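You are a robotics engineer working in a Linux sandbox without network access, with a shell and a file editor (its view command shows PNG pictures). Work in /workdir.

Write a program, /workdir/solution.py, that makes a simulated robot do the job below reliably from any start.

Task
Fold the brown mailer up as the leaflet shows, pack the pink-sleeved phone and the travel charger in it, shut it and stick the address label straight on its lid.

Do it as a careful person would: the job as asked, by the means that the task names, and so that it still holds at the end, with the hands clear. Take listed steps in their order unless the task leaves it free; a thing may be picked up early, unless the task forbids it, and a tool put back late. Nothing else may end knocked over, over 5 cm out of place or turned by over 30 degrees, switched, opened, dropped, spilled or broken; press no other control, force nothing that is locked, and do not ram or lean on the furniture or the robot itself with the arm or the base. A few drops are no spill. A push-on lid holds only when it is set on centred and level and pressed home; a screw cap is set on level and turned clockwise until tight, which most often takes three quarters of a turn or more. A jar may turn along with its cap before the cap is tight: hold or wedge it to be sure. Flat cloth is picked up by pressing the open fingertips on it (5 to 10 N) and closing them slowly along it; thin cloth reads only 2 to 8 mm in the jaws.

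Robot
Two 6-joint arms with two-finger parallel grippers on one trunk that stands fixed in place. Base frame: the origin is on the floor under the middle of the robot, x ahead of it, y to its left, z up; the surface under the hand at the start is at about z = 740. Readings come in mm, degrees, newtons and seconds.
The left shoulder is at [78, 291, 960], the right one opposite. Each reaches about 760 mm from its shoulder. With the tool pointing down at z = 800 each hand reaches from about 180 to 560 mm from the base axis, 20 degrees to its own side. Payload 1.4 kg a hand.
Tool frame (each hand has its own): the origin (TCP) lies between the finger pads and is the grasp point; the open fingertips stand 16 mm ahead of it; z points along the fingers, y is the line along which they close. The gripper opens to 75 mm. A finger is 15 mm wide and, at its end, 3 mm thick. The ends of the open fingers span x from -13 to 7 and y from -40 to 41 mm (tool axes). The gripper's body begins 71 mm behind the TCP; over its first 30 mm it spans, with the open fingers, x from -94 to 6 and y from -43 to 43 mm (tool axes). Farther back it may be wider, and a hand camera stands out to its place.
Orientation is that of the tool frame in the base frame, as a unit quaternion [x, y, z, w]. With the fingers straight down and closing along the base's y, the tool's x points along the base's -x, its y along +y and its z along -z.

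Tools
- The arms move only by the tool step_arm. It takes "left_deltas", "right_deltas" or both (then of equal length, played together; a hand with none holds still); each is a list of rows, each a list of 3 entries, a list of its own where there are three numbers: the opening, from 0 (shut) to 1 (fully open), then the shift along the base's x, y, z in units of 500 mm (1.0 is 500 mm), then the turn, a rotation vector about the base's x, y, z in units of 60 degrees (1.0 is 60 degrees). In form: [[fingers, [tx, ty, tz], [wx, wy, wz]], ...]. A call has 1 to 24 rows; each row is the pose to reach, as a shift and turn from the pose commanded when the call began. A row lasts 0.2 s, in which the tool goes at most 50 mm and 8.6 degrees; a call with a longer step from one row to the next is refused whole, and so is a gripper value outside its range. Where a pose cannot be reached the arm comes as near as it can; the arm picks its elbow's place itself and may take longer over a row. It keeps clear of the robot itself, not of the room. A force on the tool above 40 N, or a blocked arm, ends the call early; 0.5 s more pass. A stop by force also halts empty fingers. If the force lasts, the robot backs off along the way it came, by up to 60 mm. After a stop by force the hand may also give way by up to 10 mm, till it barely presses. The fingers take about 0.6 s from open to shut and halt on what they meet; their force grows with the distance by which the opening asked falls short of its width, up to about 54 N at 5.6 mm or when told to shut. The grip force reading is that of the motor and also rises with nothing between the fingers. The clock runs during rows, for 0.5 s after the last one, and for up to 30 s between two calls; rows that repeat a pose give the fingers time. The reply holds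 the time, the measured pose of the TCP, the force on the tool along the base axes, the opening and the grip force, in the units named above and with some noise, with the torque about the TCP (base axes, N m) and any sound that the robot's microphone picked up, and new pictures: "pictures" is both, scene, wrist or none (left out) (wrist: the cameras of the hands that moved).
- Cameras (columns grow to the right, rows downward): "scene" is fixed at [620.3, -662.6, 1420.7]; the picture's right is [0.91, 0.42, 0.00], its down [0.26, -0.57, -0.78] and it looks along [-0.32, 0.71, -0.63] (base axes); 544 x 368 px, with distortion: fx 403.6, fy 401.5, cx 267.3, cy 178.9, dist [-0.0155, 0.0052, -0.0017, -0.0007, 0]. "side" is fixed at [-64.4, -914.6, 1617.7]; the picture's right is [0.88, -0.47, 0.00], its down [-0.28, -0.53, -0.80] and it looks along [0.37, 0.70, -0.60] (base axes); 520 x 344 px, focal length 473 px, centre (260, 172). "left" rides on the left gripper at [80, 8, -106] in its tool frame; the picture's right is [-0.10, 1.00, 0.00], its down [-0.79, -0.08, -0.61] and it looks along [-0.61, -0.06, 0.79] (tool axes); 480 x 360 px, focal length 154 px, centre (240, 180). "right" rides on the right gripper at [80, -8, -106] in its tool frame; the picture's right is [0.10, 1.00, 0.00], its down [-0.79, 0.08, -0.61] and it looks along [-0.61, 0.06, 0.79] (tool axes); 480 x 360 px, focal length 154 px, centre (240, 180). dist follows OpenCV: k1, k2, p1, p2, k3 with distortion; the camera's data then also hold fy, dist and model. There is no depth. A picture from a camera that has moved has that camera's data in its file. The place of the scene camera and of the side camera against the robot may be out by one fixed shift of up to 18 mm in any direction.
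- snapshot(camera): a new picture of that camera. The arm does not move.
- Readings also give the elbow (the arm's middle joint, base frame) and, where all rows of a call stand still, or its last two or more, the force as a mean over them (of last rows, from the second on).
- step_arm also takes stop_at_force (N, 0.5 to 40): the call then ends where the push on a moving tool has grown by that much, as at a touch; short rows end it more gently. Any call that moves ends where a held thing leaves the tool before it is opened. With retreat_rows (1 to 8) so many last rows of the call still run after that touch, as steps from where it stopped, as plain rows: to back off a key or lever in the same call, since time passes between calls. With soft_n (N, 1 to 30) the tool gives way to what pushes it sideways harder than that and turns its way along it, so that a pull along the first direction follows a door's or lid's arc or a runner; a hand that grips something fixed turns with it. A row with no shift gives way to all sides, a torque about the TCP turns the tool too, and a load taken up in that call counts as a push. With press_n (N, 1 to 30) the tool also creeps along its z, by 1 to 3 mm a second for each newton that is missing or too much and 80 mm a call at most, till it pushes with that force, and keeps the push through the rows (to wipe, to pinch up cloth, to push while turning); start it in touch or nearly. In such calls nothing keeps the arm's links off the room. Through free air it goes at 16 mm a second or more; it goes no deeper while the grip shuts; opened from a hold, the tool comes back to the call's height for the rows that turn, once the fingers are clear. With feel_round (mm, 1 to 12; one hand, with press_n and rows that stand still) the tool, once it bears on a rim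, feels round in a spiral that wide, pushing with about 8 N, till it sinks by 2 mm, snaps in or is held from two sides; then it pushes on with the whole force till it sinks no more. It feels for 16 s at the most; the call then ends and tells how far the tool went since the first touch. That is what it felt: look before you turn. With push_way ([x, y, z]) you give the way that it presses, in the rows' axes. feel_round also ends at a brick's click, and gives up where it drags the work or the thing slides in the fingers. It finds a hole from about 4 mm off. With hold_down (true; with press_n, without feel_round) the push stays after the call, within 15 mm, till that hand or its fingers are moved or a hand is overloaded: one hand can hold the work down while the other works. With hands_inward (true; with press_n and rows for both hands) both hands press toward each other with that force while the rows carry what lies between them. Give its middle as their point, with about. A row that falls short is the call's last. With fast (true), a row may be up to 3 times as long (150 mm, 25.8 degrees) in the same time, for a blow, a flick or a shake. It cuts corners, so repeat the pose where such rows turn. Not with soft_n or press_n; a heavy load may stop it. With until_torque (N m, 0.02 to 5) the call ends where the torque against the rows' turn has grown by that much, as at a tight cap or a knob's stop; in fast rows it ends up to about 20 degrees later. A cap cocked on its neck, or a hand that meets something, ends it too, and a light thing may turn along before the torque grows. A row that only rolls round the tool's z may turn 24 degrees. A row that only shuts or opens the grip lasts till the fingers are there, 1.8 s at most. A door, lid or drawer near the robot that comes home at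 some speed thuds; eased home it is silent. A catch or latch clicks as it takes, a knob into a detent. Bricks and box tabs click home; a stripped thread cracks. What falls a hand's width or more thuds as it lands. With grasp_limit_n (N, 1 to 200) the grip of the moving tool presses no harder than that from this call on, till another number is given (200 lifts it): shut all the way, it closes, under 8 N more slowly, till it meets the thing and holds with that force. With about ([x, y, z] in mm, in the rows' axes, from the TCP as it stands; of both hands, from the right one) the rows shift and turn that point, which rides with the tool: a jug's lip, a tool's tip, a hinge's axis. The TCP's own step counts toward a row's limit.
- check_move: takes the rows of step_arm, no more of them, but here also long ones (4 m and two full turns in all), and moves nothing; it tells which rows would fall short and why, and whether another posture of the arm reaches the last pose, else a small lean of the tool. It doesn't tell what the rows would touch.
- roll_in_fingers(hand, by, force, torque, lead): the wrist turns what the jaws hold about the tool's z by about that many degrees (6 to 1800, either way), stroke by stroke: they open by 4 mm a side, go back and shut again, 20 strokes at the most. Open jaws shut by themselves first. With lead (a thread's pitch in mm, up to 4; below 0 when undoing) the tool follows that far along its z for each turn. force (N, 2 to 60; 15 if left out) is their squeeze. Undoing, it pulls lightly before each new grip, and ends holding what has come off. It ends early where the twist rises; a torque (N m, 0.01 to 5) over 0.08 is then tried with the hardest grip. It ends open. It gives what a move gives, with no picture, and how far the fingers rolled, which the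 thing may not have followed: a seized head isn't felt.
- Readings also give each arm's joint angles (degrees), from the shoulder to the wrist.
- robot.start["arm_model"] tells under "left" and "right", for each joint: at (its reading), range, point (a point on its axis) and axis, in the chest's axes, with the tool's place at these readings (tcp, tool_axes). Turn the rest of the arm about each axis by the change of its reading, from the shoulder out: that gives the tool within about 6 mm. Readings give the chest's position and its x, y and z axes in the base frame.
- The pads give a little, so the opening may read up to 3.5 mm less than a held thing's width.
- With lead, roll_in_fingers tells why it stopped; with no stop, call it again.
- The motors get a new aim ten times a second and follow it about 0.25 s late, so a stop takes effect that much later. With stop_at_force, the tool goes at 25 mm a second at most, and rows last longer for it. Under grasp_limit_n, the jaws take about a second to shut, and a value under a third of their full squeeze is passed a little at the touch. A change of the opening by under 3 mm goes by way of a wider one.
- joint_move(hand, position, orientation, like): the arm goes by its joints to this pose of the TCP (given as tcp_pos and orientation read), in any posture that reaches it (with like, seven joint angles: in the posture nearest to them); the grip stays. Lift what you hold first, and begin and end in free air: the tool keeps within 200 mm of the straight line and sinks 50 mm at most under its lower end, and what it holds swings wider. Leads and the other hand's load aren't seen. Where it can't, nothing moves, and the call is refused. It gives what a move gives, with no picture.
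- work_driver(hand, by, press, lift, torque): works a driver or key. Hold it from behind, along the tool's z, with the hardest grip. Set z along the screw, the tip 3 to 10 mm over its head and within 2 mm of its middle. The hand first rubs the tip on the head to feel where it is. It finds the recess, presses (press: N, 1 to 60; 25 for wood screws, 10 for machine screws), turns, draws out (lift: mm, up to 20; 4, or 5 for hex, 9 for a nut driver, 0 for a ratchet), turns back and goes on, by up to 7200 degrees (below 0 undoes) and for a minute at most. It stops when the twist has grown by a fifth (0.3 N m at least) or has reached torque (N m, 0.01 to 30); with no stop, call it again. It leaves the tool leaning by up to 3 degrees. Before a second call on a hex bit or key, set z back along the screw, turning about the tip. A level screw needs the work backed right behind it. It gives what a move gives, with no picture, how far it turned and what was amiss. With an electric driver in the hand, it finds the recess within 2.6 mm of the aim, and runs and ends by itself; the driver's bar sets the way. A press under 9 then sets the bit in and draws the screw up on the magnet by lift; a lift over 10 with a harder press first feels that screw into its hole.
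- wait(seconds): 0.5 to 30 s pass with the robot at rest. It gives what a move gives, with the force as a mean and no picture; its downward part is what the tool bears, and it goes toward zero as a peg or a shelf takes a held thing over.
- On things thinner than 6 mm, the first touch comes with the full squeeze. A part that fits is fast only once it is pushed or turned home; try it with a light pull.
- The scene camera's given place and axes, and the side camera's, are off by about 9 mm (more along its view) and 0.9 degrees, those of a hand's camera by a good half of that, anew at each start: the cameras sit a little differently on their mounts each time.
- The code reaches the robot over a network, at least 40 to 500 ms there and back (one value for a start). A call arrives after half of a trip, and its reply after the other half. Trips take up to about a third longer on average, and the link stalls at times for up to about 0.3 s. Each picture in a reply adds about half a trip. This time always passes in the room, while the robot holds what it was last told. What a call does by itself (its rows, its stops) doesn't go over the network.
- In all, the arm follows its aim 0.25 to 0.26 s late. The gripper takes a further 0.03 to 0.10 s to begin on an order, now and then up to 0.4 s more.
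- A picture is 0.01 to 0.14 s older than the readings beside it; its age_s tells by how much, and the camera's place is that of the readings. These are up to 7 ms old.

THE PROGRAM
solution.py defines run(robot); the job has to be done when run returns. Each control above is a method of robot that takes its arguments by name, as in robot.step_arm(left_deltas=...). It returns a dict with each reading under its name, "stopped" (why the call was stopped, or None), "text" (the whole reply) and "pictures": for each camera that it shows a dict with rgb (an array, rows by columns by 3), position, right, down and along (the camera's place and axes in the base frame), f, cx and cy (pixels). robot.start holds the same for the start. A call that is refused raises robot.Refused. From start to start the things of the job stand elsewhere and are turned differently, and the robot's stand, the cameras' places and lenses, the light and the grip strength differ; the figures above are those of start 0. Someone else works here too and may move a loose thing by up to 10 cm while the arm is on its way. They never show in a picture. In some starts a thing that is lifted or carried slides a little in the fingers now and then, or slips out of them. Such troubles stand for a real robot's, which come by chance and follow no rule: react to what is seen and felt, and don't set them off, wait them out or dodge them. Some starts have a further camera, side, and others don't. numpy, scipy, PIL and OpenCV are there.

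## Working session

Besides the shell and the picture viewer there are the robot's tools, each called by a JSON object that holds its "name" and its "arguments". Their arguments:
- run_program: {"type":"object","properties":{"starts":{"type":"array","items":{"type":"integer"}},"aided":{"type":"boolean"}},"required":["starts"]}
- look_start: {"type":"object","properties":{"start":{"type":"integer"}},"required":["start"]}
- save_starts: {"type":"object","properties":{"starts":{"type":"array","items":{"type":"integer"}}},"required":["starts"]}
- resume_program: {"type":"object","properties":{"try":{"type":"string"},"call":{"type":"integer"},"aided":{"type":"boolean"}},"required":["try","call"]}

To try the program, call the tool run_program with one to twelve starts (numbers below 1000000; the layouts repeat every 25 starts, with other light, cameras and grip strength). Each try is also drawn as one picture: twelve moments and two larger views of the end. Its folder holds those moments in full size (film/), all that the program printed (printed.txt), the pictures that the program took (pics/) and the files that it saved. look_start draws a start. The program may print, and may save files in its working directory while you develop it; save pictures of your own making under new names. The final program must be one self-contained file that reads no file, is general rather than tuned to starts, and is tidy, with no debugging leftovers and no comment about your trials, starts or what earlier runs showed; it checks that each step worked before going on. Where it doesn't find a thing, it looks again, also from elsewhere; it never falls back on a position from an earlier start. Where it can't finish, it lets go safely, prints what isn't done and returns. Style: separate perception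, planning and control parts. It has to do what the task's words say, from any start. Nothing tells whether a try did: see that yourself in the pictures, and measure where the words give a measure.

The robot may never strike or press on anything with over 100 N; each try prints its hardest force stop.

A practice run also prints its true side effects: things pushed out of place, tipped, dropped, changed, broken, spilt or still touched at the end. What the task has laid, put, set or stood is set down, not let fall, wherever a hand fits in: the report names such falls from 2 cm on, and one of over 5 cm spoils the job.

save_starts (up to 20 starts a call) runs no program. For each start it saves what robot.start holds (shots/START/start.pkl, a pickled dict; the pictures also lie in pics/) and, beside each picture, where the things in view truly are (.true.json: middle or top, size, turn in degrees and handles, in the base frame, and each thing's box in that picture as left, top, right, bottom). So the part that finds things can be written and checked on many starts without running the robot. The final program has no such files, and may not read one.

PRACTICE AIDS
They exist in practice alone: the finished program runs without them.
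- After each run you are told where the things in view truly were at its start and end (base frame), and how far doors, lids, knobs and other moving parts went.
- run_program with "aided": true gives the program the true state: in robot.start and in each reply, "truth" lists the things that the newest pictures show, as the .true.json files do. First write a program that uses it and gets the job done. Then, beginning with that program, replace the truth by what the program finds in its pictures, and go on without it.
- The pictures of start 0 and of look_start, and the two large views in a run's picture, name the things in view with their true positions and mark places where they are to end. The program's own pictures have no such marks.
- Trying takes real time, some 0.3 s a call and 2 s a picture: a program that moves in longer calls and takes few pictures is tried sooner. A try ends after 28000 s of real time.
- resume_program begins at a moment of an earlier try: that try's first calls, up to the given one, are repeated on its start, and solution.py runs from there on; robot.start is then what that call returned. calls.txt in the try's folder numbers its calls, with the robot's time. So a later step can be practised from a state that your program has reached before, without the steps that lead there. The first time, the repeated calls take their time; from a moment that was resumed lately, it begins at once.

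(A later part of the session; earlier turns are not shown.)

```bash
cd /workdir && ls && wc -l src/*
```

```text
cal.pkl
clear.py
col.py
dims.py
dry.py
dv.py
ed.py
folded.pkl
geo.py
guard.py
hover.pkl
hull.py
lay.py
maps.pkl
mk.py
mont.py
o1
o2
opt.py
pics
poses.pkl
rect.py
runs
scan.py
shots
show_true.py
sight.pkl
sol_073.py
solution.py
sr.py
src
src_bak1
src_bak2
src_bak3
src_bak4
src_bak5
src_bak6
start0
summ.py
t1.py
t10.py
t11.py
t12.py
t13.py
t14.py
t15.py
t16.py
t17.py
t18.py
t19.py
t2.py
t20.py
t21.py
t22.py
t3.py
t30.py
t31.py
t32.py
t33.py
t34.py
t35.py
t36.py
t37.py
t4.py
t40.py
t41.py
t42.py
t43.py
t44.py
t45.py
t46.py
t47.py
t48.py
t49.py
t5.py
t50.py
t51.py
t52.py
t53.py
t54.py
t55.py
t56.py
t6.py
t7.py
t8.py
t9.py
tb.py
things.pkl
v
    98 src/00_head.py
   127 src/10_model.py
   405 src/20_see.py
   319 src/30_arm.py
   220 src/40_plan.py
   104 src/45_route.py
   183 src/50_bench.py
   560 src/55_moves.py
   282 src/60_job.py
    68 src/ctl0.py
    93 src/dev.py
    13 src/e1.py
    17 src/e2.py
    16 src/e3.py
    17 src/e4.py
    25 src/e5.py
    21 src/e6.py
    16 src/x1.py
    21 src/x10.py
    15 src/x11.py
    24 src/x12.py
    15 src/x13.py
    16 src/x14.py
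     8 src/x15.py
     5 src/x16.py
     3 src/x17.py
    11 src/x18.py
     6 src/x19.py
    15 src/x2.py
    10 src/x20.py
    26 src/x21.py
     6 src/x22.py
     4 src/x23.py
    14 src/x24.py
    20 src/x25.py
     2 src/x26.py
    12 src/x3.py
     2 src/x30.py
     2 src/x31.py
     8 src/x32.py
     3 src/x33.py
     7 src/x34.py
     3 src/x35.py
    25 src/x36.py
     6 src/x37.py
    17 src/x4.py
    19 src/x5.py
     9 src/x6.py
    20 src/x7.py
    21 src/x8.py
    19 src/x9.py
  2978 total
```

```bash
cd /workdir && cat src/55_moves.py
```

```text
# ============================================================================ the moves

class Moves(Bench):
    """The single moves by which the hands work on the things."""

    def hold(self, side, u, v, force, turns, z=CARD):
        """Press the mailer down with the shut fingers."""
        self.travel(side, self.at(side, u, v, max(90, z + 30), *turns, gap=0), self.at(side, u, v, z + 7, *turns, step=BRISK),
                    self.at(side, u, v, z, *turns, step=SLOW, push=(0, 0, -force)))

    def lift_off(self, side, height=90.0):
        hand = self.rig[SIDE_HAND[side]]
        here = hand.pose
        self.rig.move({hand.name: [Stop(here, None, BRISK), Stop(shift(0, 0, height) @ here, None, BRISK)]})

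    def shove(self, cage, places):
        """Lead the flat blank through these places between the shut fingertips of both hands."""
        seats = dict(zip(SIDE_HAND, cage))
        places = [places[0]] + [p for a, b in zip(places, places[1:])
                                for p in np.linspace(a, b, int(np.linalg.norm((b - a) * (1, 1, 3.2)) / 8) + 2)[1:]]

        def stop(side, place, out=0.0, rise=0.0, step=SLOW, push=(0, 0, 0)):
            return Stop(shift(0, 0, rise) @ seat_pose(side, place, seats[side], out), 0, step, push)

        def caging(side, place, before):
            tip, last, other = (seat_pose(s, p, seats[s])[:3, 3] for s, p in ((side, place), (side, before), (-side, place)))
            way = unit(tip - last)
            return stop(side, place, step=30, push=1.5 * unit(other - tip) + (1.2 + 0.6 * max(0, way[0])) * way - (0, 0, 2))

        def both(stops):
            self.rig.move({name: stops(side) for side, name in SIDE_HAND.items()})

        for side in seats:
            self.travel(side, stop(side, places[0], 12, 60, FAST), stop(side, places[0], 12, 7, BRISK))
        self.rig.settle(*HANDS)
        both(lambda side: stop(side, places[0], 12, 0, 3, (0, 0, -2)))
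        tell(self, 'down', *HANDS)
        both(lambda side: caging(side, places[0], places[0])._replace(step=3))
        tell(self, 'caged', *HANDS)
        both(lambda side: [caging(side, place, before) for before, place in zip(places, places[1:])])
        self.mailer.place = np.array([*places[-1][:2], wrap(places[-1][2])])
        tell(self, 'slid', *HANDS)
        for _ in range(2):
            lagging = [hand for hand in self.rig.hands.values() if hand.lag > 7]
            if lagging:
                self.rig.move({hand.name: Stop(hand.goal, 0, SLOW, hand.push + (hand.force - hand.push) * (0.4, 0.4, 0)) for hand in lagging})
                tell(self, 'more', *HANDS)
        both(lambda side: [stop(side, places[-1], 6), stop(side, places[-1], 8, 50, BRISK)])

    def scoop(self, side, edge, angle, push, lift, turns, finger):
        """Lift a flat flap by pressing a finger's pad against its edge; it stays part of the way up."""
        hand = self.rig[SIDE_HAND[side]]

        def stop(fold, out, rise=0.0, **more):
            return self.at(side, *edge.point(fold, out, -rise), *turns(fold), gap=2 * abs(finger), finger=finger, **more)

        def bearing(fold, share, step):
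            return stop(fold, -0.5, -0.5, step=step, push=edge.force(fold, push, lift * share))

        self.travel(side, stop(0, 7, 50), stop(0, 7, 6, step=BRISK))
        self.rig.settle(hand.name)
        self.rig.move({hand.name: stop(0, 7, -0.5, step=3, push=(0, 0, -3))})
        self.rig.move({hand.name: [stop(0, -0.5, -0.5, step=2.5, push=edge.force(0, 3, -2.5)),
                                   stop(0, -0.5, -0.5, step=4, push=edge.force(0, push, -2.5))]})
        tell(self, 'edge', hand.name)
        self.rig.move({hand.name: [bearing(a, min(1, a / 8), 4) for a in np.linspace(1, angle, 24)]})
        tell(self, 'lifted', hand.name)
        if hand.lag > 14:
            self.lift_off(side, 30)
            return False
        rest = rest_angle(angle)
        self.rig.move({hand.name: [bearing(a, (a - rest) / (angle - rest), BRISK) for a in sweep(angle, rest)]
                       + [stop(rest, 0, step=BRISK), stop(rest, 15, step=BRISK)]})
        return True

    def crank(self, side, wall, angle):
        """Take a raised ear between the fingers and turn its wall up by it."""
        name, sense = SIDE_HAND[side], 1 if wall == "back" else -1
        ear, lean = (wall + "_ear", 1), 40
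        x, first = (-20, -14) if wall == "back" else (30, 14)
        rim, grip = Swing(ear, x, 52, ear), Swing(ear, x, 38, wall, {ear: 90 - lean})
        axis, v = np.array([sind(lean), 0, cosd(lean)]), grip.point(0)[1]

        def stop(point, gap, fold=0, step=SLOW, push=(0, 0, 0)):
            turns = turns_of(rx(sense * fold) @ ry(lean) @ rx(first))
            return self.at(side, *point, *turns, gap=gap, finger=max(gap, CARD) / 2, step=step, push=push)

        self.rig.move({name: [stop((158, v, 30), 24, step=FAST), stop((155, v, 6), 24, step=BRISK), stop((139, v, 6), 24)]
                       + [stop(rim.point(a) - depth * axis, 24, push=rim.force(a, 0.5, lift))
                          for a, depth, lift in ((22, 11, 0.5), (35, 12, 1.2), (48, 14, 1.2))]})
        tell(self, 'in', name)
        self.rig.move({name: [stop(grip.point(0), 0)] * 2})
        tell(self, 'pinch', name)
        self.rig.move({name: [stop(grip.point(a), 0, a, 8) for a in sweep(0, angle, 6)]})
        tell(self, 'crank', name)
        rest = rest_angle(angle)
        self.rig.move({name: [stop(grip.point(a), 0, a, BRISK) for a in sweep(angle, rest)]
                       + [stop(grip.point(rest), 24, rest, 3), stop(grip.point(rest, 25, 12), 24, rest, 10)]})

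    def flatten(self, side, wall, fold):
        """Press back down the ear by which a wall was raised."""
        ear, sense = (wall + "_ear", 1), 1 if wall == "back" else -1
        spot = Swing(ear, -sense * 14, 42, ear, {wall: fold})

        def stop(fold, above, push=0.0, step=BRISK):
            return self.at(side, *spot.point(fold, 0, -CARD - above), 0, 10, 15, gap=0, step=step, push=(0, 0, -push))

        self.rig.move({SIDE_HAND[side]: [stop(30, 25, step=FAST), stop(26, 0), stop(12, 0, 1.5, SLOW), stop(-3, 0, 3, SLOW),
                                         stop(-3, 0, 3), stop(10, 10), stop(10, 50, step=FAST)]})

    def push_round(self, side, contact, start, end, force, limit, inward=0.0):
        """Push a raised flap on round its crease with the shut fingers, then let it spring back.

        contact(angle) gives the edge that the fingers reach past, by how much, and the hand's turns.
        The force follows what the flap needs, up to the limit. Returns the angle reached.
        """
        hand = self.rig[SIDE_HAND[side]]

        def stop(fold, push=0.0, step=10):
            edge, depth, turns = contact(fold)
            frame, point = edge.frame(fold), edge.behind(fold, turns, depth)
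            way, axis = frame[:3, 2], -stance(1, 0, 0, 0, *turns)[:3, 2]
            grip = -inward * max(0, way @ axis) * unit(axis - way * (way @ axis))
            return self.at(side, *point, *turns, gap=0, step=step, push=push * (way + grip))

        grid = np.arange(start - 10, 186.0)
        track = np.array([stop(a).pose[:3, 3] for a in grid])
        aim = reached = start
        for _ in range(20):
            last, aim = aim, min(end, max(aim, reached + (18 if reached < 100 else 12)))
            self.rig.move({hand.name: [stop(a, force * min(1, (a - start) / (8 + 0.8 * start)))
                                       for a in sweep(last, aim, 7)[1 if aim > last else 0:]]})
            gaps = np.linalg.norm(track - hand.place, axis=1)
            reached = grid[gaps.argmin()]
            lag = (hand.goal[:3, 3] - hand.place) @ unit(stop(aim, 1).push)
            tell(self, 'round %.0f/%.0f ff %.1f lag %.0f' % (reached, aim, force, lag), hand.name)
            if gaps.min() > 22 or lag < -22:
                raise Trouble("the finger left its way round the crease")
            if reached >= end - 3 or (force >= limit and (aim - reached > 6 or aim == last)):
                break
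            force = min(limit, force * (1 + np.clip((aim - reached) / 40, -0.2, 0.4 if reached > 130 else 0.2)))
        rest = rest_angle(reached)
        self.rig.move({hand.name: [stop(a, force * max(0, (a - rest) / (reached - rest)) ** 2, BRISK)
                                   for a in sweep(reached, rest - 8)]})
        return reached

    def tip_up(self, side, wall, angle, rest):
        """Start the flat front or back wall on its way by one of its ears."""
        ear = (wall + "_ear", 1)
        edge = Swing(ear, 24 if wall == "front" else -24, 52, ear)
        if self.mailer.folds[ear[0], side] < 12 and not any(
                self.scoop(side, edge, 36, 7, 1.3, lambda a: (0, 5, 8), 22) for _ in range(3)):
            raise Trouble(f"the ear of the {wall} wall slips off the finger")
        self.crank(side, wall, angle)
        self.flatten(side, wall, rest)
        self.mailer.folds.update({wall: rest, (ear[0], side): 0})

    def raise_front(self, side):
        """Fold the front wall so far over that it springs back upright, while the other hand holds the base."""
        name, folds = SIDE_HAND[side], self.mailer.folds
        edge, turns = Swing("front", -48, WALL, "front"), (90, 35, -25)

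        def behind(fold, depth, clear=0.0, step=8, push=0.0):
            return self.at(side, *edge.behind(fold, turns, depth, clear), *turns, gap=0, step=step, push=(0, push, 0))

        self.hold(-side, 70, 25, 25, (90, 35, -5))
        if folds["front"] < 9:
            self.tip_up(side, "front", 42, 15)
        self.travel(side, self.at(side, 48, -135, 60, *turns, gap=0))
        if folds["front"] < 22:
            u, v, z = edge.behind(13, turns, 10)
            self.rig.move({name: [self.at(side, u, v - 10, z, *turns, step=BRISK), behind(13, 10, 0, SLOW, 2)]})
            self.push_round(side, lambda a: (edge, 10, turns), 13, 52, 4.3, 5, 1.5)
            folds["front"] = 24
        start = folds["front"] - 2
        self.rig.move({name: [behind(start, 10, 8), behind(start, 18, 6), behind(start, 18)]})
        self.push_round(side, lambda a: (edge, np.interp(a, (70, 110), (18, 8)), turns), start, 158, 5, 16, 1.0)
        folds.update({"front": 85, ("front_ear", -1): -20, ("front_ear", 1): -20})
        self.lift_off(side)
        self.park(side)
        self.lift_off(-side)

    def raise_back(self, side):
        """Fold the back wall, first by the edge of a wing and then by its own, till it springs back upright."""
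        name, folds = SIDE_HAND[side], self.mailer.folds
        wing, wing_turns = Swing(("wing", 1), -78, 48, "back"), (0, 10, 55)
        wall, wall_turns = Swing("back", 78, 47, "back"), (0, -12, 55)
        holding = False
        if folds["back"] < 30:
            self.hold(-side, 50, 10, 25, (90, 35, 0))
            holding = True
        if folds["back"] < 12:
            self.tip_up(side, "back", 60, 24)
        if folds["back"] < 55:
            u, v, z = wing.behind(max(14, folds["back"] - 10), wing_turns, 14, 4)
            self.travel(side, self.at(side, 175, v - 30, z + 30, *wing_turns, gap=0),
                        self.at(side, 155, v, z, *wing_turns, step=BRISK), self.at(side, u, v, z, *wing_turns, step=10))
        if holding:
            self.push_round(side, lambda a: (wing, 14, wing_turns), 14, 80, 2.2, 3)
            folds["back"] = 40
            self.lift_off(-side)
        self.hold(-side, 150, 20, 28, (0, 10, 25))
        if folds["back"] < 55:
            self.push_round(side, lambda a: (wing, 14, wing_turns), folds["back"] - 6, 130, 1.8, 3)
            self.rig.move({name: self.at(side, *wing.behind(55, wing_turns, -10), *wing_turns, step=BRISK)})
            folds["back"] = 66
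        u, v, z = wall.behind(55, wall_turns, 0)
        self.travel(side, self.at(side, 140, v + 15, z + 25, *wall_turns, gap=0, step=BRISK), self.at(side, u, v, z, *wall_turns, step=10))
        self.push_round(side, lambda a: (wall, 0, wall_turns), 60, 156, 4.5, 16)
        self.rig.move({name: self.at(side, 150, 95, 90, *wall_turns, step=BRISK)})
        folds.update({"back": 85, ("back_ear", -1): -7, ("back_ear", 1): -7})
        self.park(side)
        self.lift_off(-side)

    def carry(self, side, place):
        """Take the raised front wall between the fingers and slide the mailer to a new place."""
        hand, grip = self.rig[SIDE_HAND[side]], Swing("front", -45, WALL - 12, "front")

        def stop(fold, gap, step):
            return self.at(side, *grip.point(fold, 0, -CARD / 2), 90, 15, 0, gap=gap, step=step)

        fold = self.mailer.folds["front"]
        self.park(-side, y=side * max(side * place[1], side * self.mailer.place[1]))
        self.travel(side, raised(stop(fold, 30, FAST), 45), stop(fold, 30, BRISK))
        self.rig.move({hand.name: [stop(88, 0, SLOW)] * 2})
        tell(self, 'pinch', hand.name)
        start, stops = self.mailer.place.copy(), []
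        for share in np.linspace(0, 1, 6)[1:]:
            self.mailer.place[:] = start + share * (np.array(place) - start)
            stops.append(stop(88, 0, 10))
        self.rig.move({hand.name: stops})
        tell(self, 'carried', hand.name)
        lag = (hand.goal[:3, 3] - hand.place) * (1, 1, 0)
        if np.linalg.norm(lag) > 4:
            self.rig.move({hand.name: Stop(shift(*lag) @ hand.goal, 0, SLOW)})
        self.let_go(side, 30, 50)

    def fold_ear(self, side, wall, angle=168):
        """Push an ear round with the shut fingers, so far that it springs back to a right angle."""
        ear, folds = (wall + "_ear", 1), {wall: 89}
        start = self.mailer.folds[ear[0], side]
        edge, depth = (Swing(ear, 46, 39, ear, folds), 20) if wall == "front" else (Swing(ear, -42, 42, ear, folds), 18)

        def stop(fold, push=0.0, step=10, depth=depth, clear=0.0):
            turns = (90, np.interp(fold, (60, 120), (25, 33)), 0) if wall == "front" else (-30, 45, np.interp(fold, (60, 120), (48, 25)))
            return self.at(side, *edge.behind(fold, turns, depth, clear), *turns, gap=0, step=step,
                           push=edge.force(fold, 0, push))

        name = SIDE_HAND[side]
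        self.clamp(-side, wall)
        self.travel(side, stop(start - 14, 0, FAST, -50, 3), stop(start - 14, 0, BRISK, clear=3))
        tell(self, 'behind', name)
        self.rig.move({name: [stop(a, 1.4) for a in sweep(start, angle)]})
        tell(self, 'ear', name)
        rest = rest_angle(angle)
        self.rig.move({name: [stop(a, 0, BRISK) for a in sweep(angle, rest - 10, 15)] + [raised(stop(rest - 10, 0, FAST), 45)]})
        self.mailer.folds[ear[0], side] = rest
        self.park(side)
        self.let_go(-side, 34 if wall == "front" else 60)

    def clamp(self, side, wall, force=8.0):
        """Hold the front wall, or the back wall with the lid above it, upright and press the mailer down."""
        name = SIDE_HAND[side]
        grip, lean, gap = ((Swing("front", -72, WALL - 11, wall), 38, 34) if wall == "front"
< truncated lines 267-292 >
... 2, step=step,
                           push=edge.force(fold, push * np.interp(fold, (20, 70), (0.8, 0)), push))

        def over(total, push, inward=0.0):
            spot = inner_spot(x, np.interp(total, (90, 120), (38, 45)), side_folds(total))
            leans = np.interp(total, (90, 185), (pitch, 24)), np.interp(total, (140, 185), (roll, roll + 3))
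            return self.at(side, *spot.point(90, 0, 1), 0, *leans, gap=OPEN, finger=-OPEN / 2 - 1.5, step=8,
                           push=spot.force(90, 0, push) - (inward, 0, 0))

        def behind_outer(fold, push=0.0, step=8, clear=0.0):
            crest, gap = Swing(("outer", 1), x, WALL, ("outer", 1)), np.interp(fold, (55, 90), (OPEN, 52))
            return self.at(side, *crest.behind(fold, turns, 18, clear - FINGER), *turns, gap=gap, finger=gap / 2, step=step,
                           push=crest.force(fold, 0, push))

        def astride(folds, inward, down):
            total, tip = sum(folds), inner_spot(x, 45, folds).point(folds[0])
            lean = np.interp(total, (185, 225, 255), (roll + 3, 0, -3))
            gap = min(OPEN, span_to_wall(tip, folds[0], lean) + np.interp(total, (185, 225), (8, 0)))
            return self.at(side, *tip, 0, np.interp(total, (185, 215), (24, 18)), lean, gap=gap, finger=-gap / 2, step=6,
                           push=(-inward, 0, -down))

        self.hold(-side, 48, -22, 25 if folds[0] < 35 else 15, (90, 27, -3))
        if folds[2] > 20:
            first = max(25, folds[0] - 6)
            self.travel(side, backed(behind_outer(first, 0, FAST, 4), 45), behind_outer(first, 0, BRISK, 4))
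            self.rig.move({name: [behind_outer(a, np.interp(a, (50, 90), (1.2, 2.6))) for a in sweep(first + 6, 90)]})
            tell(self, 'again', name)
            if self.rig[name].lag > 14:
                raise Trouble("the side wall does not come up")
            self.rig.move({name: astride((90, *folds[1:]), 1.6, 0.8)})
            tell(self, 'astride', name)
        else:
            rim = Swing(("inner", 1), 3, INNER, ("outer", 1))
            if folds[0] < 10 and not any(self.scoop(side, rim, 46, 4, 1.3, lambda a: (0, 12 + a / 4, 8), 22) for _ in range(3)):
                raise Trouble("the side flap slips off the finger")
            rest = rest_angle(40)
            self.travel(side, raised(under(rest - 3, 0, FAST, -5, 12), 15), under(rest - 3, 0, BRISK, clear=8), under(rest - 3))
            self.rig.move({name: [under(a, 1.3 * min(1, (a - rest) / 12)) for a in sweep(rest, 84, 8)]})
            tell(self, 'up', name)
            self.rig.move({name: [over(t, 1.5, 0.2) for t in (95, 110, 125)]})
            tell(self, 'over', name)
            self.rig.move({name: [over(t, 1.6, 0.4) for t in (140, 155, 170, 185)]})
            tell(self, 'level', name)
        holder = self.rig[SIDE_HAND[-side]]
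        self.rig.move({holder.name: Stop(holder.goal, None, BRISK, (0, 0, -5))})
        totals = [total for total in (195, 205, 215, 225, 235, 245, 252) if total > 90 + sum(folds[1:])]
        self.rig.move({name: [astride(side_folds(t), 0.5, np.interp(t, (195, 225, 252), (1.8, 1.2, 0))) for t in totals]})
        tell(self, 'near', name)
        if self.rig[name].lag > 22 or self.rig[name].gap > 42:
            raise Trouble("the side wall does not stand between the fingers")

    def lock_side(self, side):
        """Squeeze the rolled side wall, then draw the fingers down it as they ease, which sets its tabs in their slots."""
        name = SIDE_HAND[side]

        def pinch(gap, z, step=SLOW):
            return self.at(side, EAR_U, -18, z, 0, 19, -1, gap=gap, step=step)

        self.rig.heard = ""
        for _ in range(2):
            self.rig.move({name: [pinch(14, 24, 8)] + [pinch(4, 24)] * 2})
            tell(self, 'squeezed', name)
            self.rig.move({name: [pinch(7, 11, BRISK)] + [pinch(*pair) for pair in np.linspace((7, 11), (12, 4), 20)]})
            tell(self, 'eased', name)
            self.rig.move({name: [pinch(22, 4)] * 2})
            tell(self, 'open', name)
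            if "click" in self.rig.heard:
                break
            self.rig.move({name: pinch(22, 24, 10)})
        self.let_go(side, 26, 70)
        self.mailer.folds.update({(crease, side): 90 for crease in SIDE_CREASES})
        self.park(side)
        self.lift_off(-side)

    def press_home(self, side):
        """Press on the top of a side wall, so that its tabs go all the way into their slots."""
        hand = self.rig[SIDE_HAND[side]]

        def stop(above, force=0.0, step=SLOW):
            return self.at(side, HALF_U - 2, -8, WALL + CARD + above, 90, 5, -5, gap=0, step=step, push=(0, 0, -force))

        self.travel(side, stop(35, 0, FAST), stop(9, 0, BRISK))
        self.rig.settle(hand.name)
        self.rig.move({hand.name: stop(0, 5, 4)})
        tell(self, 'p5', hand.name)
        if hand.place[2] > hand.goal[2, 3] - 4:
            self.rig.move({hand.name: [stop(0, 18, 10)] * 2})
            tell(self, 'p18', hand.name)
        self.rig.move({hand.name: [stop(0, 0, BRISK), stop(45, 0, BRISK)]})

    def fold_wing(self, side, angle=168):
        """Push a wing round with the shut fingers, so far that it springs back to a right angle."""
        name, wing = SIDE_HAND[side], ("wing", 1)
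        spot = Swing(wing, -66, 38, wing, {"back": 89})

        def stop(fold, push=0.0, step=10, out=0.0, clear=0.0):
            heading = np.interp(fold, (0, 50, 165), (92, 88, 20))
            flank = FINGER * abs(cosd(fold + heading - 90))
            return self.at(side, *spot.point(fold, out, flank + clear), heading, 60, 0, gap=0, step=step,
                           push=spot.force(fold, 0, push))

        self.clamp(-side, "back", 5)
        self.travel(side, stop(0, 0, FAST, 40, 12), stop(0, 0, BRISK, 0, 12), stop(0, 0, BRISK))
        tell(self, 'behind', name)
        for lo, hi in ((0, 40), (40, 90), (90, 140), (140, angle)):
            self.rig.move({name: [stop(a, 2.8 * min(1, a / 10)) for a in sweep(lo, hi)]})
            tell(self, 'wing%d' % hi, name)
        rest = rest_angle(angle)
        self.rig.move({name: [stop(a, 2.8 * max(0, (a - rest) / (angle - rest)), BRISK) for a in sweep(angle, rest - 10, 15)]
                       + [stop(rest - 10, 0, FAST, 0, 35)]})
        self.mailer.folds["wing", side] = rest
        self.park(side)
        self.let_go(-side, 60)

    def crank_tuck(self, side, angle=78):
        """Take the tuck flap between the fingers and turn it forward."""
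        name = SIDE_HAND[side]
        self.clamp(side, "back", 5)

        def stop(fold):
            grip = Swing("tuck", 68, TUCK - 14, "tuck", {"back": np.interp(fold, (0, 20), (89, 86))})
            turns = turns_of(rx(fold - np.interp(fold, (0, 20), (0, 3))) @ rz(90) @ rx(52))
            return self.at(side, *grip.point(fold, 0, -CARD / 2), *turns, gap=0, step=10, push=(0, 0, -1))

        self.rig.move({name: [stop(a) for a in sweep(0, angle)]})
        tell(self, 'tuck', name)
        self.mailer.folds.update(back=86, lid=0, tuck=angle)

    def shut_lid(self, side):
        """Take the tuck flap over from the other hand, lead it inside the front wall and press the lid shut.

        This side's fingertip bears on the flap; the other hand joins in on the lid.
        """
        name, other = SIDE_HAND[side], SIDE_HAND[-side]
        first = self.mailer.folds["tuck"]

        def back(lid):
            return np.interp(lid, (0, 16), (86, 90))

        def on_tuck(lid, tuck, share, lid_share=None, clear=0.0, step=8):
            spot = Swing("tuck", 18, TUCK_SPOT, "tuck", {"back": back(lid), "lid": lid})
            slope = back(lid) + lid + tuck - 180
            lean = np.interp(slope, (-14, 75), (5, 55))
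            turns = turns_of(rx(lean) @ rz(90) @ rx(np.interp(lean, (0, 55), (20, 10))))
            force = tuck_force(lid, tuck, lid_share or 0, share) * (0, lid_share is not None, 1)
            return self.at(side, *spot.point(tuck, 0, clear + 1), *turns, gap=0, step=step, push=spot.frame(tuck)[:3, :3] @ force)

        def on_lid(lid, push, clear=0.0, step=8):
            spot = Swing("lid", 4, 38, "lid", {"back": back(lid)})
            return self.at(-side, *spot.point(lid, 0, 2.5 + clear), 90, 22, 0, gap=0, step=step, push=spot.force(lid, 0, push))

        self.travel(side, on_tuck(0, first, 0, clear=28, step=FAST), on_tuck(0, first, 0, clear=5, step=BRISK))
        self.rig.settle(name)
        self.rig.move({name: on_tuck(0, first, 0.65, 0.35, step=SLOW)})
        tell(self, 'on', name)
        self.let_go(-side, 28)
        self.rig.move({name: [on_tuck(lid, tuck, 1, 1) for lid, tuck in ((3, 84), (7, 90), (16, 96), (26, 98), (36, 99), (44, 100))]})
        tell(self, 'half', name)
        self.mailer.folds.update(back=90, lid=44, tuck=100)
        self.travel(-side, on_lid(44, 0, 35, FAST), on_lid(44, 0, 5, BRISK), on_lid(44, 2.5, 0, SLOW))
        tell(self, 'both', name, other)
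        self.rig.move({name: [on_tuck(46, 108, 1), on_tuck(48, 115, 1)], other: [on_lid(46, 4.5), on_lid(48, 6)]})
        tell(self, 'bent', name, other)
        for lids in ((52, 56), (60, 63), (66, 68)):
            self.rig.move({name: [on_tuck(lid, 113, 0.8) for lid in lids], other: [on_lid(lid, 5.5) for lid in lids]})
            tell(self, 'in%d' % lids[1], name, other)
        self.rig.move({name: [on_tuck(68, 100, 0), backed(on_tuck(68, 100, 0, step=BRISK), 35)]})
        tell(self, 'off', name, other, pic=name)
        self.rig.move({other: [on_lid(lid, 8) for lid in sweep(68, 88)]})
        tell(self, 'down', other)
        self.rig.move({other: [on_lid(92, 14)] * 2})
        tell(self, 'home', other)
        self.rig.move({other: [on_lid(90, 0, 0, BRISK), on_lid(90, 0, 40, BRISK)]})
        self.mailer.folds.update(lid=90, tuck=90)

    def pick(self, thing, grasp):
        """Take the phone or the charger with the left hand and lift it a little."""
        hand = self.rig["left"]

        def stop(rise, gap=None, step=BRISK):
            return Stop(shift(0, 0, rise) @ thing.pose @ grasp, gap, step)

        self.rig.move({hand.name: stop(24, OPEN)})
        self.rig.settle(hand.name)
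        self.rig.move({hand.name: [stop(0, None, SLOW)] + [stop(0, 0)] * 3})
        tell(self, 'grip', 'left')
        self.rig.move({hand.name: stop(30)}, carrying=True)
        if abs(hand.gap - thing.kind.size[1]) > 6:
            raise Trouble(f"the {thing.kind.name} is not in the fingers")

    def put(self, thing, grasp, height):
        """Bring the held thing over from this height and set it down."""
        hand = self.rig["left"]

        def stop(rise, step, force=0.0):
            return Stop(shift(0, 0, rise) @ thing.pose @ grasp, None, step, (0, 0, -force))

        self.rig.move({hand.name: raised(Stop(hand.goal, None, BRISK), max(0, TABLE_Z + height - hand.goal[2, 3]))}, carrying=True)
        self.travel(-1, stop(height - thing.foot - grasp[2, 3], 25), carrying=True)
        self.rig.settle(hand.name)
        self.rig.move({hand.name: stop(10, 8)}, carrying=True)
        tell(self, 'low', 'left')
        self.rig.move({hand.name: stop(0, 3, 2)}, carrying=True)
        tell(self, 'set', 'left')
        here = Stop(hand.pose, None, SLOW)
        self.rig.move({hand.name: [here] + [here._replace(gap=thing.kind.size[1] + 6)] * 3
                       + [raised(here, 25), raised(here._replace(step=BRISK), max(50, height - thing.foot))]})

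    def peel_label(self, label, turns):
        """Pinch the label's free end, from below and above, and draw it off the feeder."""
        def stop(v, z, gap, step=2):
            return Stop(label.pose @ label_stance(v, z, gap, *turns), gap, step)

        self.rig.move({"right": stop(-41, -9, 50, BRISK)})
        self.rig.settle("right")
        self.rig.move({"right": [stop(-34, -11, 50), stop(-29, -8, 50), stop(-26, -2, 50), stop(-23, 4, 50), stop(-20, 9, 40)]})
        self.rig.move({"right": [stop(-20, 9, gap, SLOW) for gap in (32, 24, 16, 8, 0, 0)]})
        tell(self, 'shut', 'right')
        self.rig.move({"right": [stop(-20, 25, 0, 4), stop(-12, 50, 0, 4), stop(0, 85, 0, SLOW)]})

    def lay_label(self, turns, u=LABEL_U, v=0.0):
        """Let the label's far end touch the lid, roll the rest down, pin it with the other hand and slide out."""
        lean, free = 52, 62

        def stop(along, z, gap=0, step=3):
            return Stop(self.mailer.pose @ shift(u, v, LID_TOP) @ label_stance(along, z, gap, lean, *turns), gap, step)

        def pin(z, step, force=0.0):
            return self.at(-1, -LABEL_U, 26, LID_TOP + z, 90, 25, 0, gap=0, step=step, push=(0, 0, -force))

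        self.travel(1, stop(-10, 74, 0, 20), stop(40 - free * sind(lean), free * cosd(lean) + 6, 0, SLOW))
        self.rig.settle("right")
        self.rig.move({"right": [stop(40 - free * cosd(a), free * sind(a)) for a in (38, 30, 22, 14, 9)] + [stop(-20, 6)]})
        tell(self, 'laid', 'right')
        self.travel(-1, pin(30, FAST), pin(5, BRISK), pin(0, SLOW, 5))
        self.rig.move({"right": [stop(-20, 6, gap, SLOW) for gap in (5, 10, 16, 22)]})
        self.rig.move({"right": [stop(-48, 6, 22), stop(-70, 30, 22, 10)]})
        self.park(1)
        self.lift_off(-1, 25)

    def wipe_label(self, u, v):
        """Stroke the label down with the shut fingers, lane by lane, while the other hand holds the mailer."""
        def stop(lane, along, rise=0.0, force=0.0, drag=0.0, step=8):
            return self.at(1, u + lane, v + along, LID_TOP + rise, 0, 20, 15, gap=0, step=step, push=(0, -drag, -force))

        self.hold(-1, 74, 0, 12, (0, 10, 22), LID_TOP)
        self.travel(1, stop(0, 34, 30, step=FAST))
        for lane in (0, -24, 20):
            self.rig.move({"right": [stop(lane, 34, 8), stop(lane, 34, -1, 3.5, step=4), stop(lane, 24, -1, 3.5, 2), stop(lane, -34, -1, 3.5, 2)]})
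            tell(self, 'wiped', 'right')
            self.rig.move({"right": [stop(lane, -34), stop(lane, -34, 10)]})
        self.park(1)
        self.lift_off(-1, 40)

    def swing_box(self, place):
        """Turn the shut mailer to the left between two fingertips, one at its front and one at its back."""
        start = self.mailer.place.copy()

        def stop(side, share, clear=0.0, z=40.0, step=SLOW, force=0.0):
            frame = on_table(*(start + share * (place - start)))
            return Stop(frame @ stance(side, 80, -side * (HALF_V + 7 + clear), z, 90, 14), 0, step, frame[:3, 1] * side * force)

        for side in SIDE_HAND:
            self.travel(side, stop(side, 0, 12, 100, FAST), stop(side, 0, 12, step=BRISK))
        self.rig.move({name: [stop(side, 0)] + [stop(side, share, step=8, force=1.8) for share in np.linspace(0.1, 1, 10)]
                       for side, name in SIDE_HAND.items()})
        tell(self, 'swung', *HANDS)
        self.rig.move({name: [stop(side, 1, 12), stop(side, 1, 12, 100, BRISK)] for side, name in SIDE_HAND.items()})
        self.mailer.place = place
```

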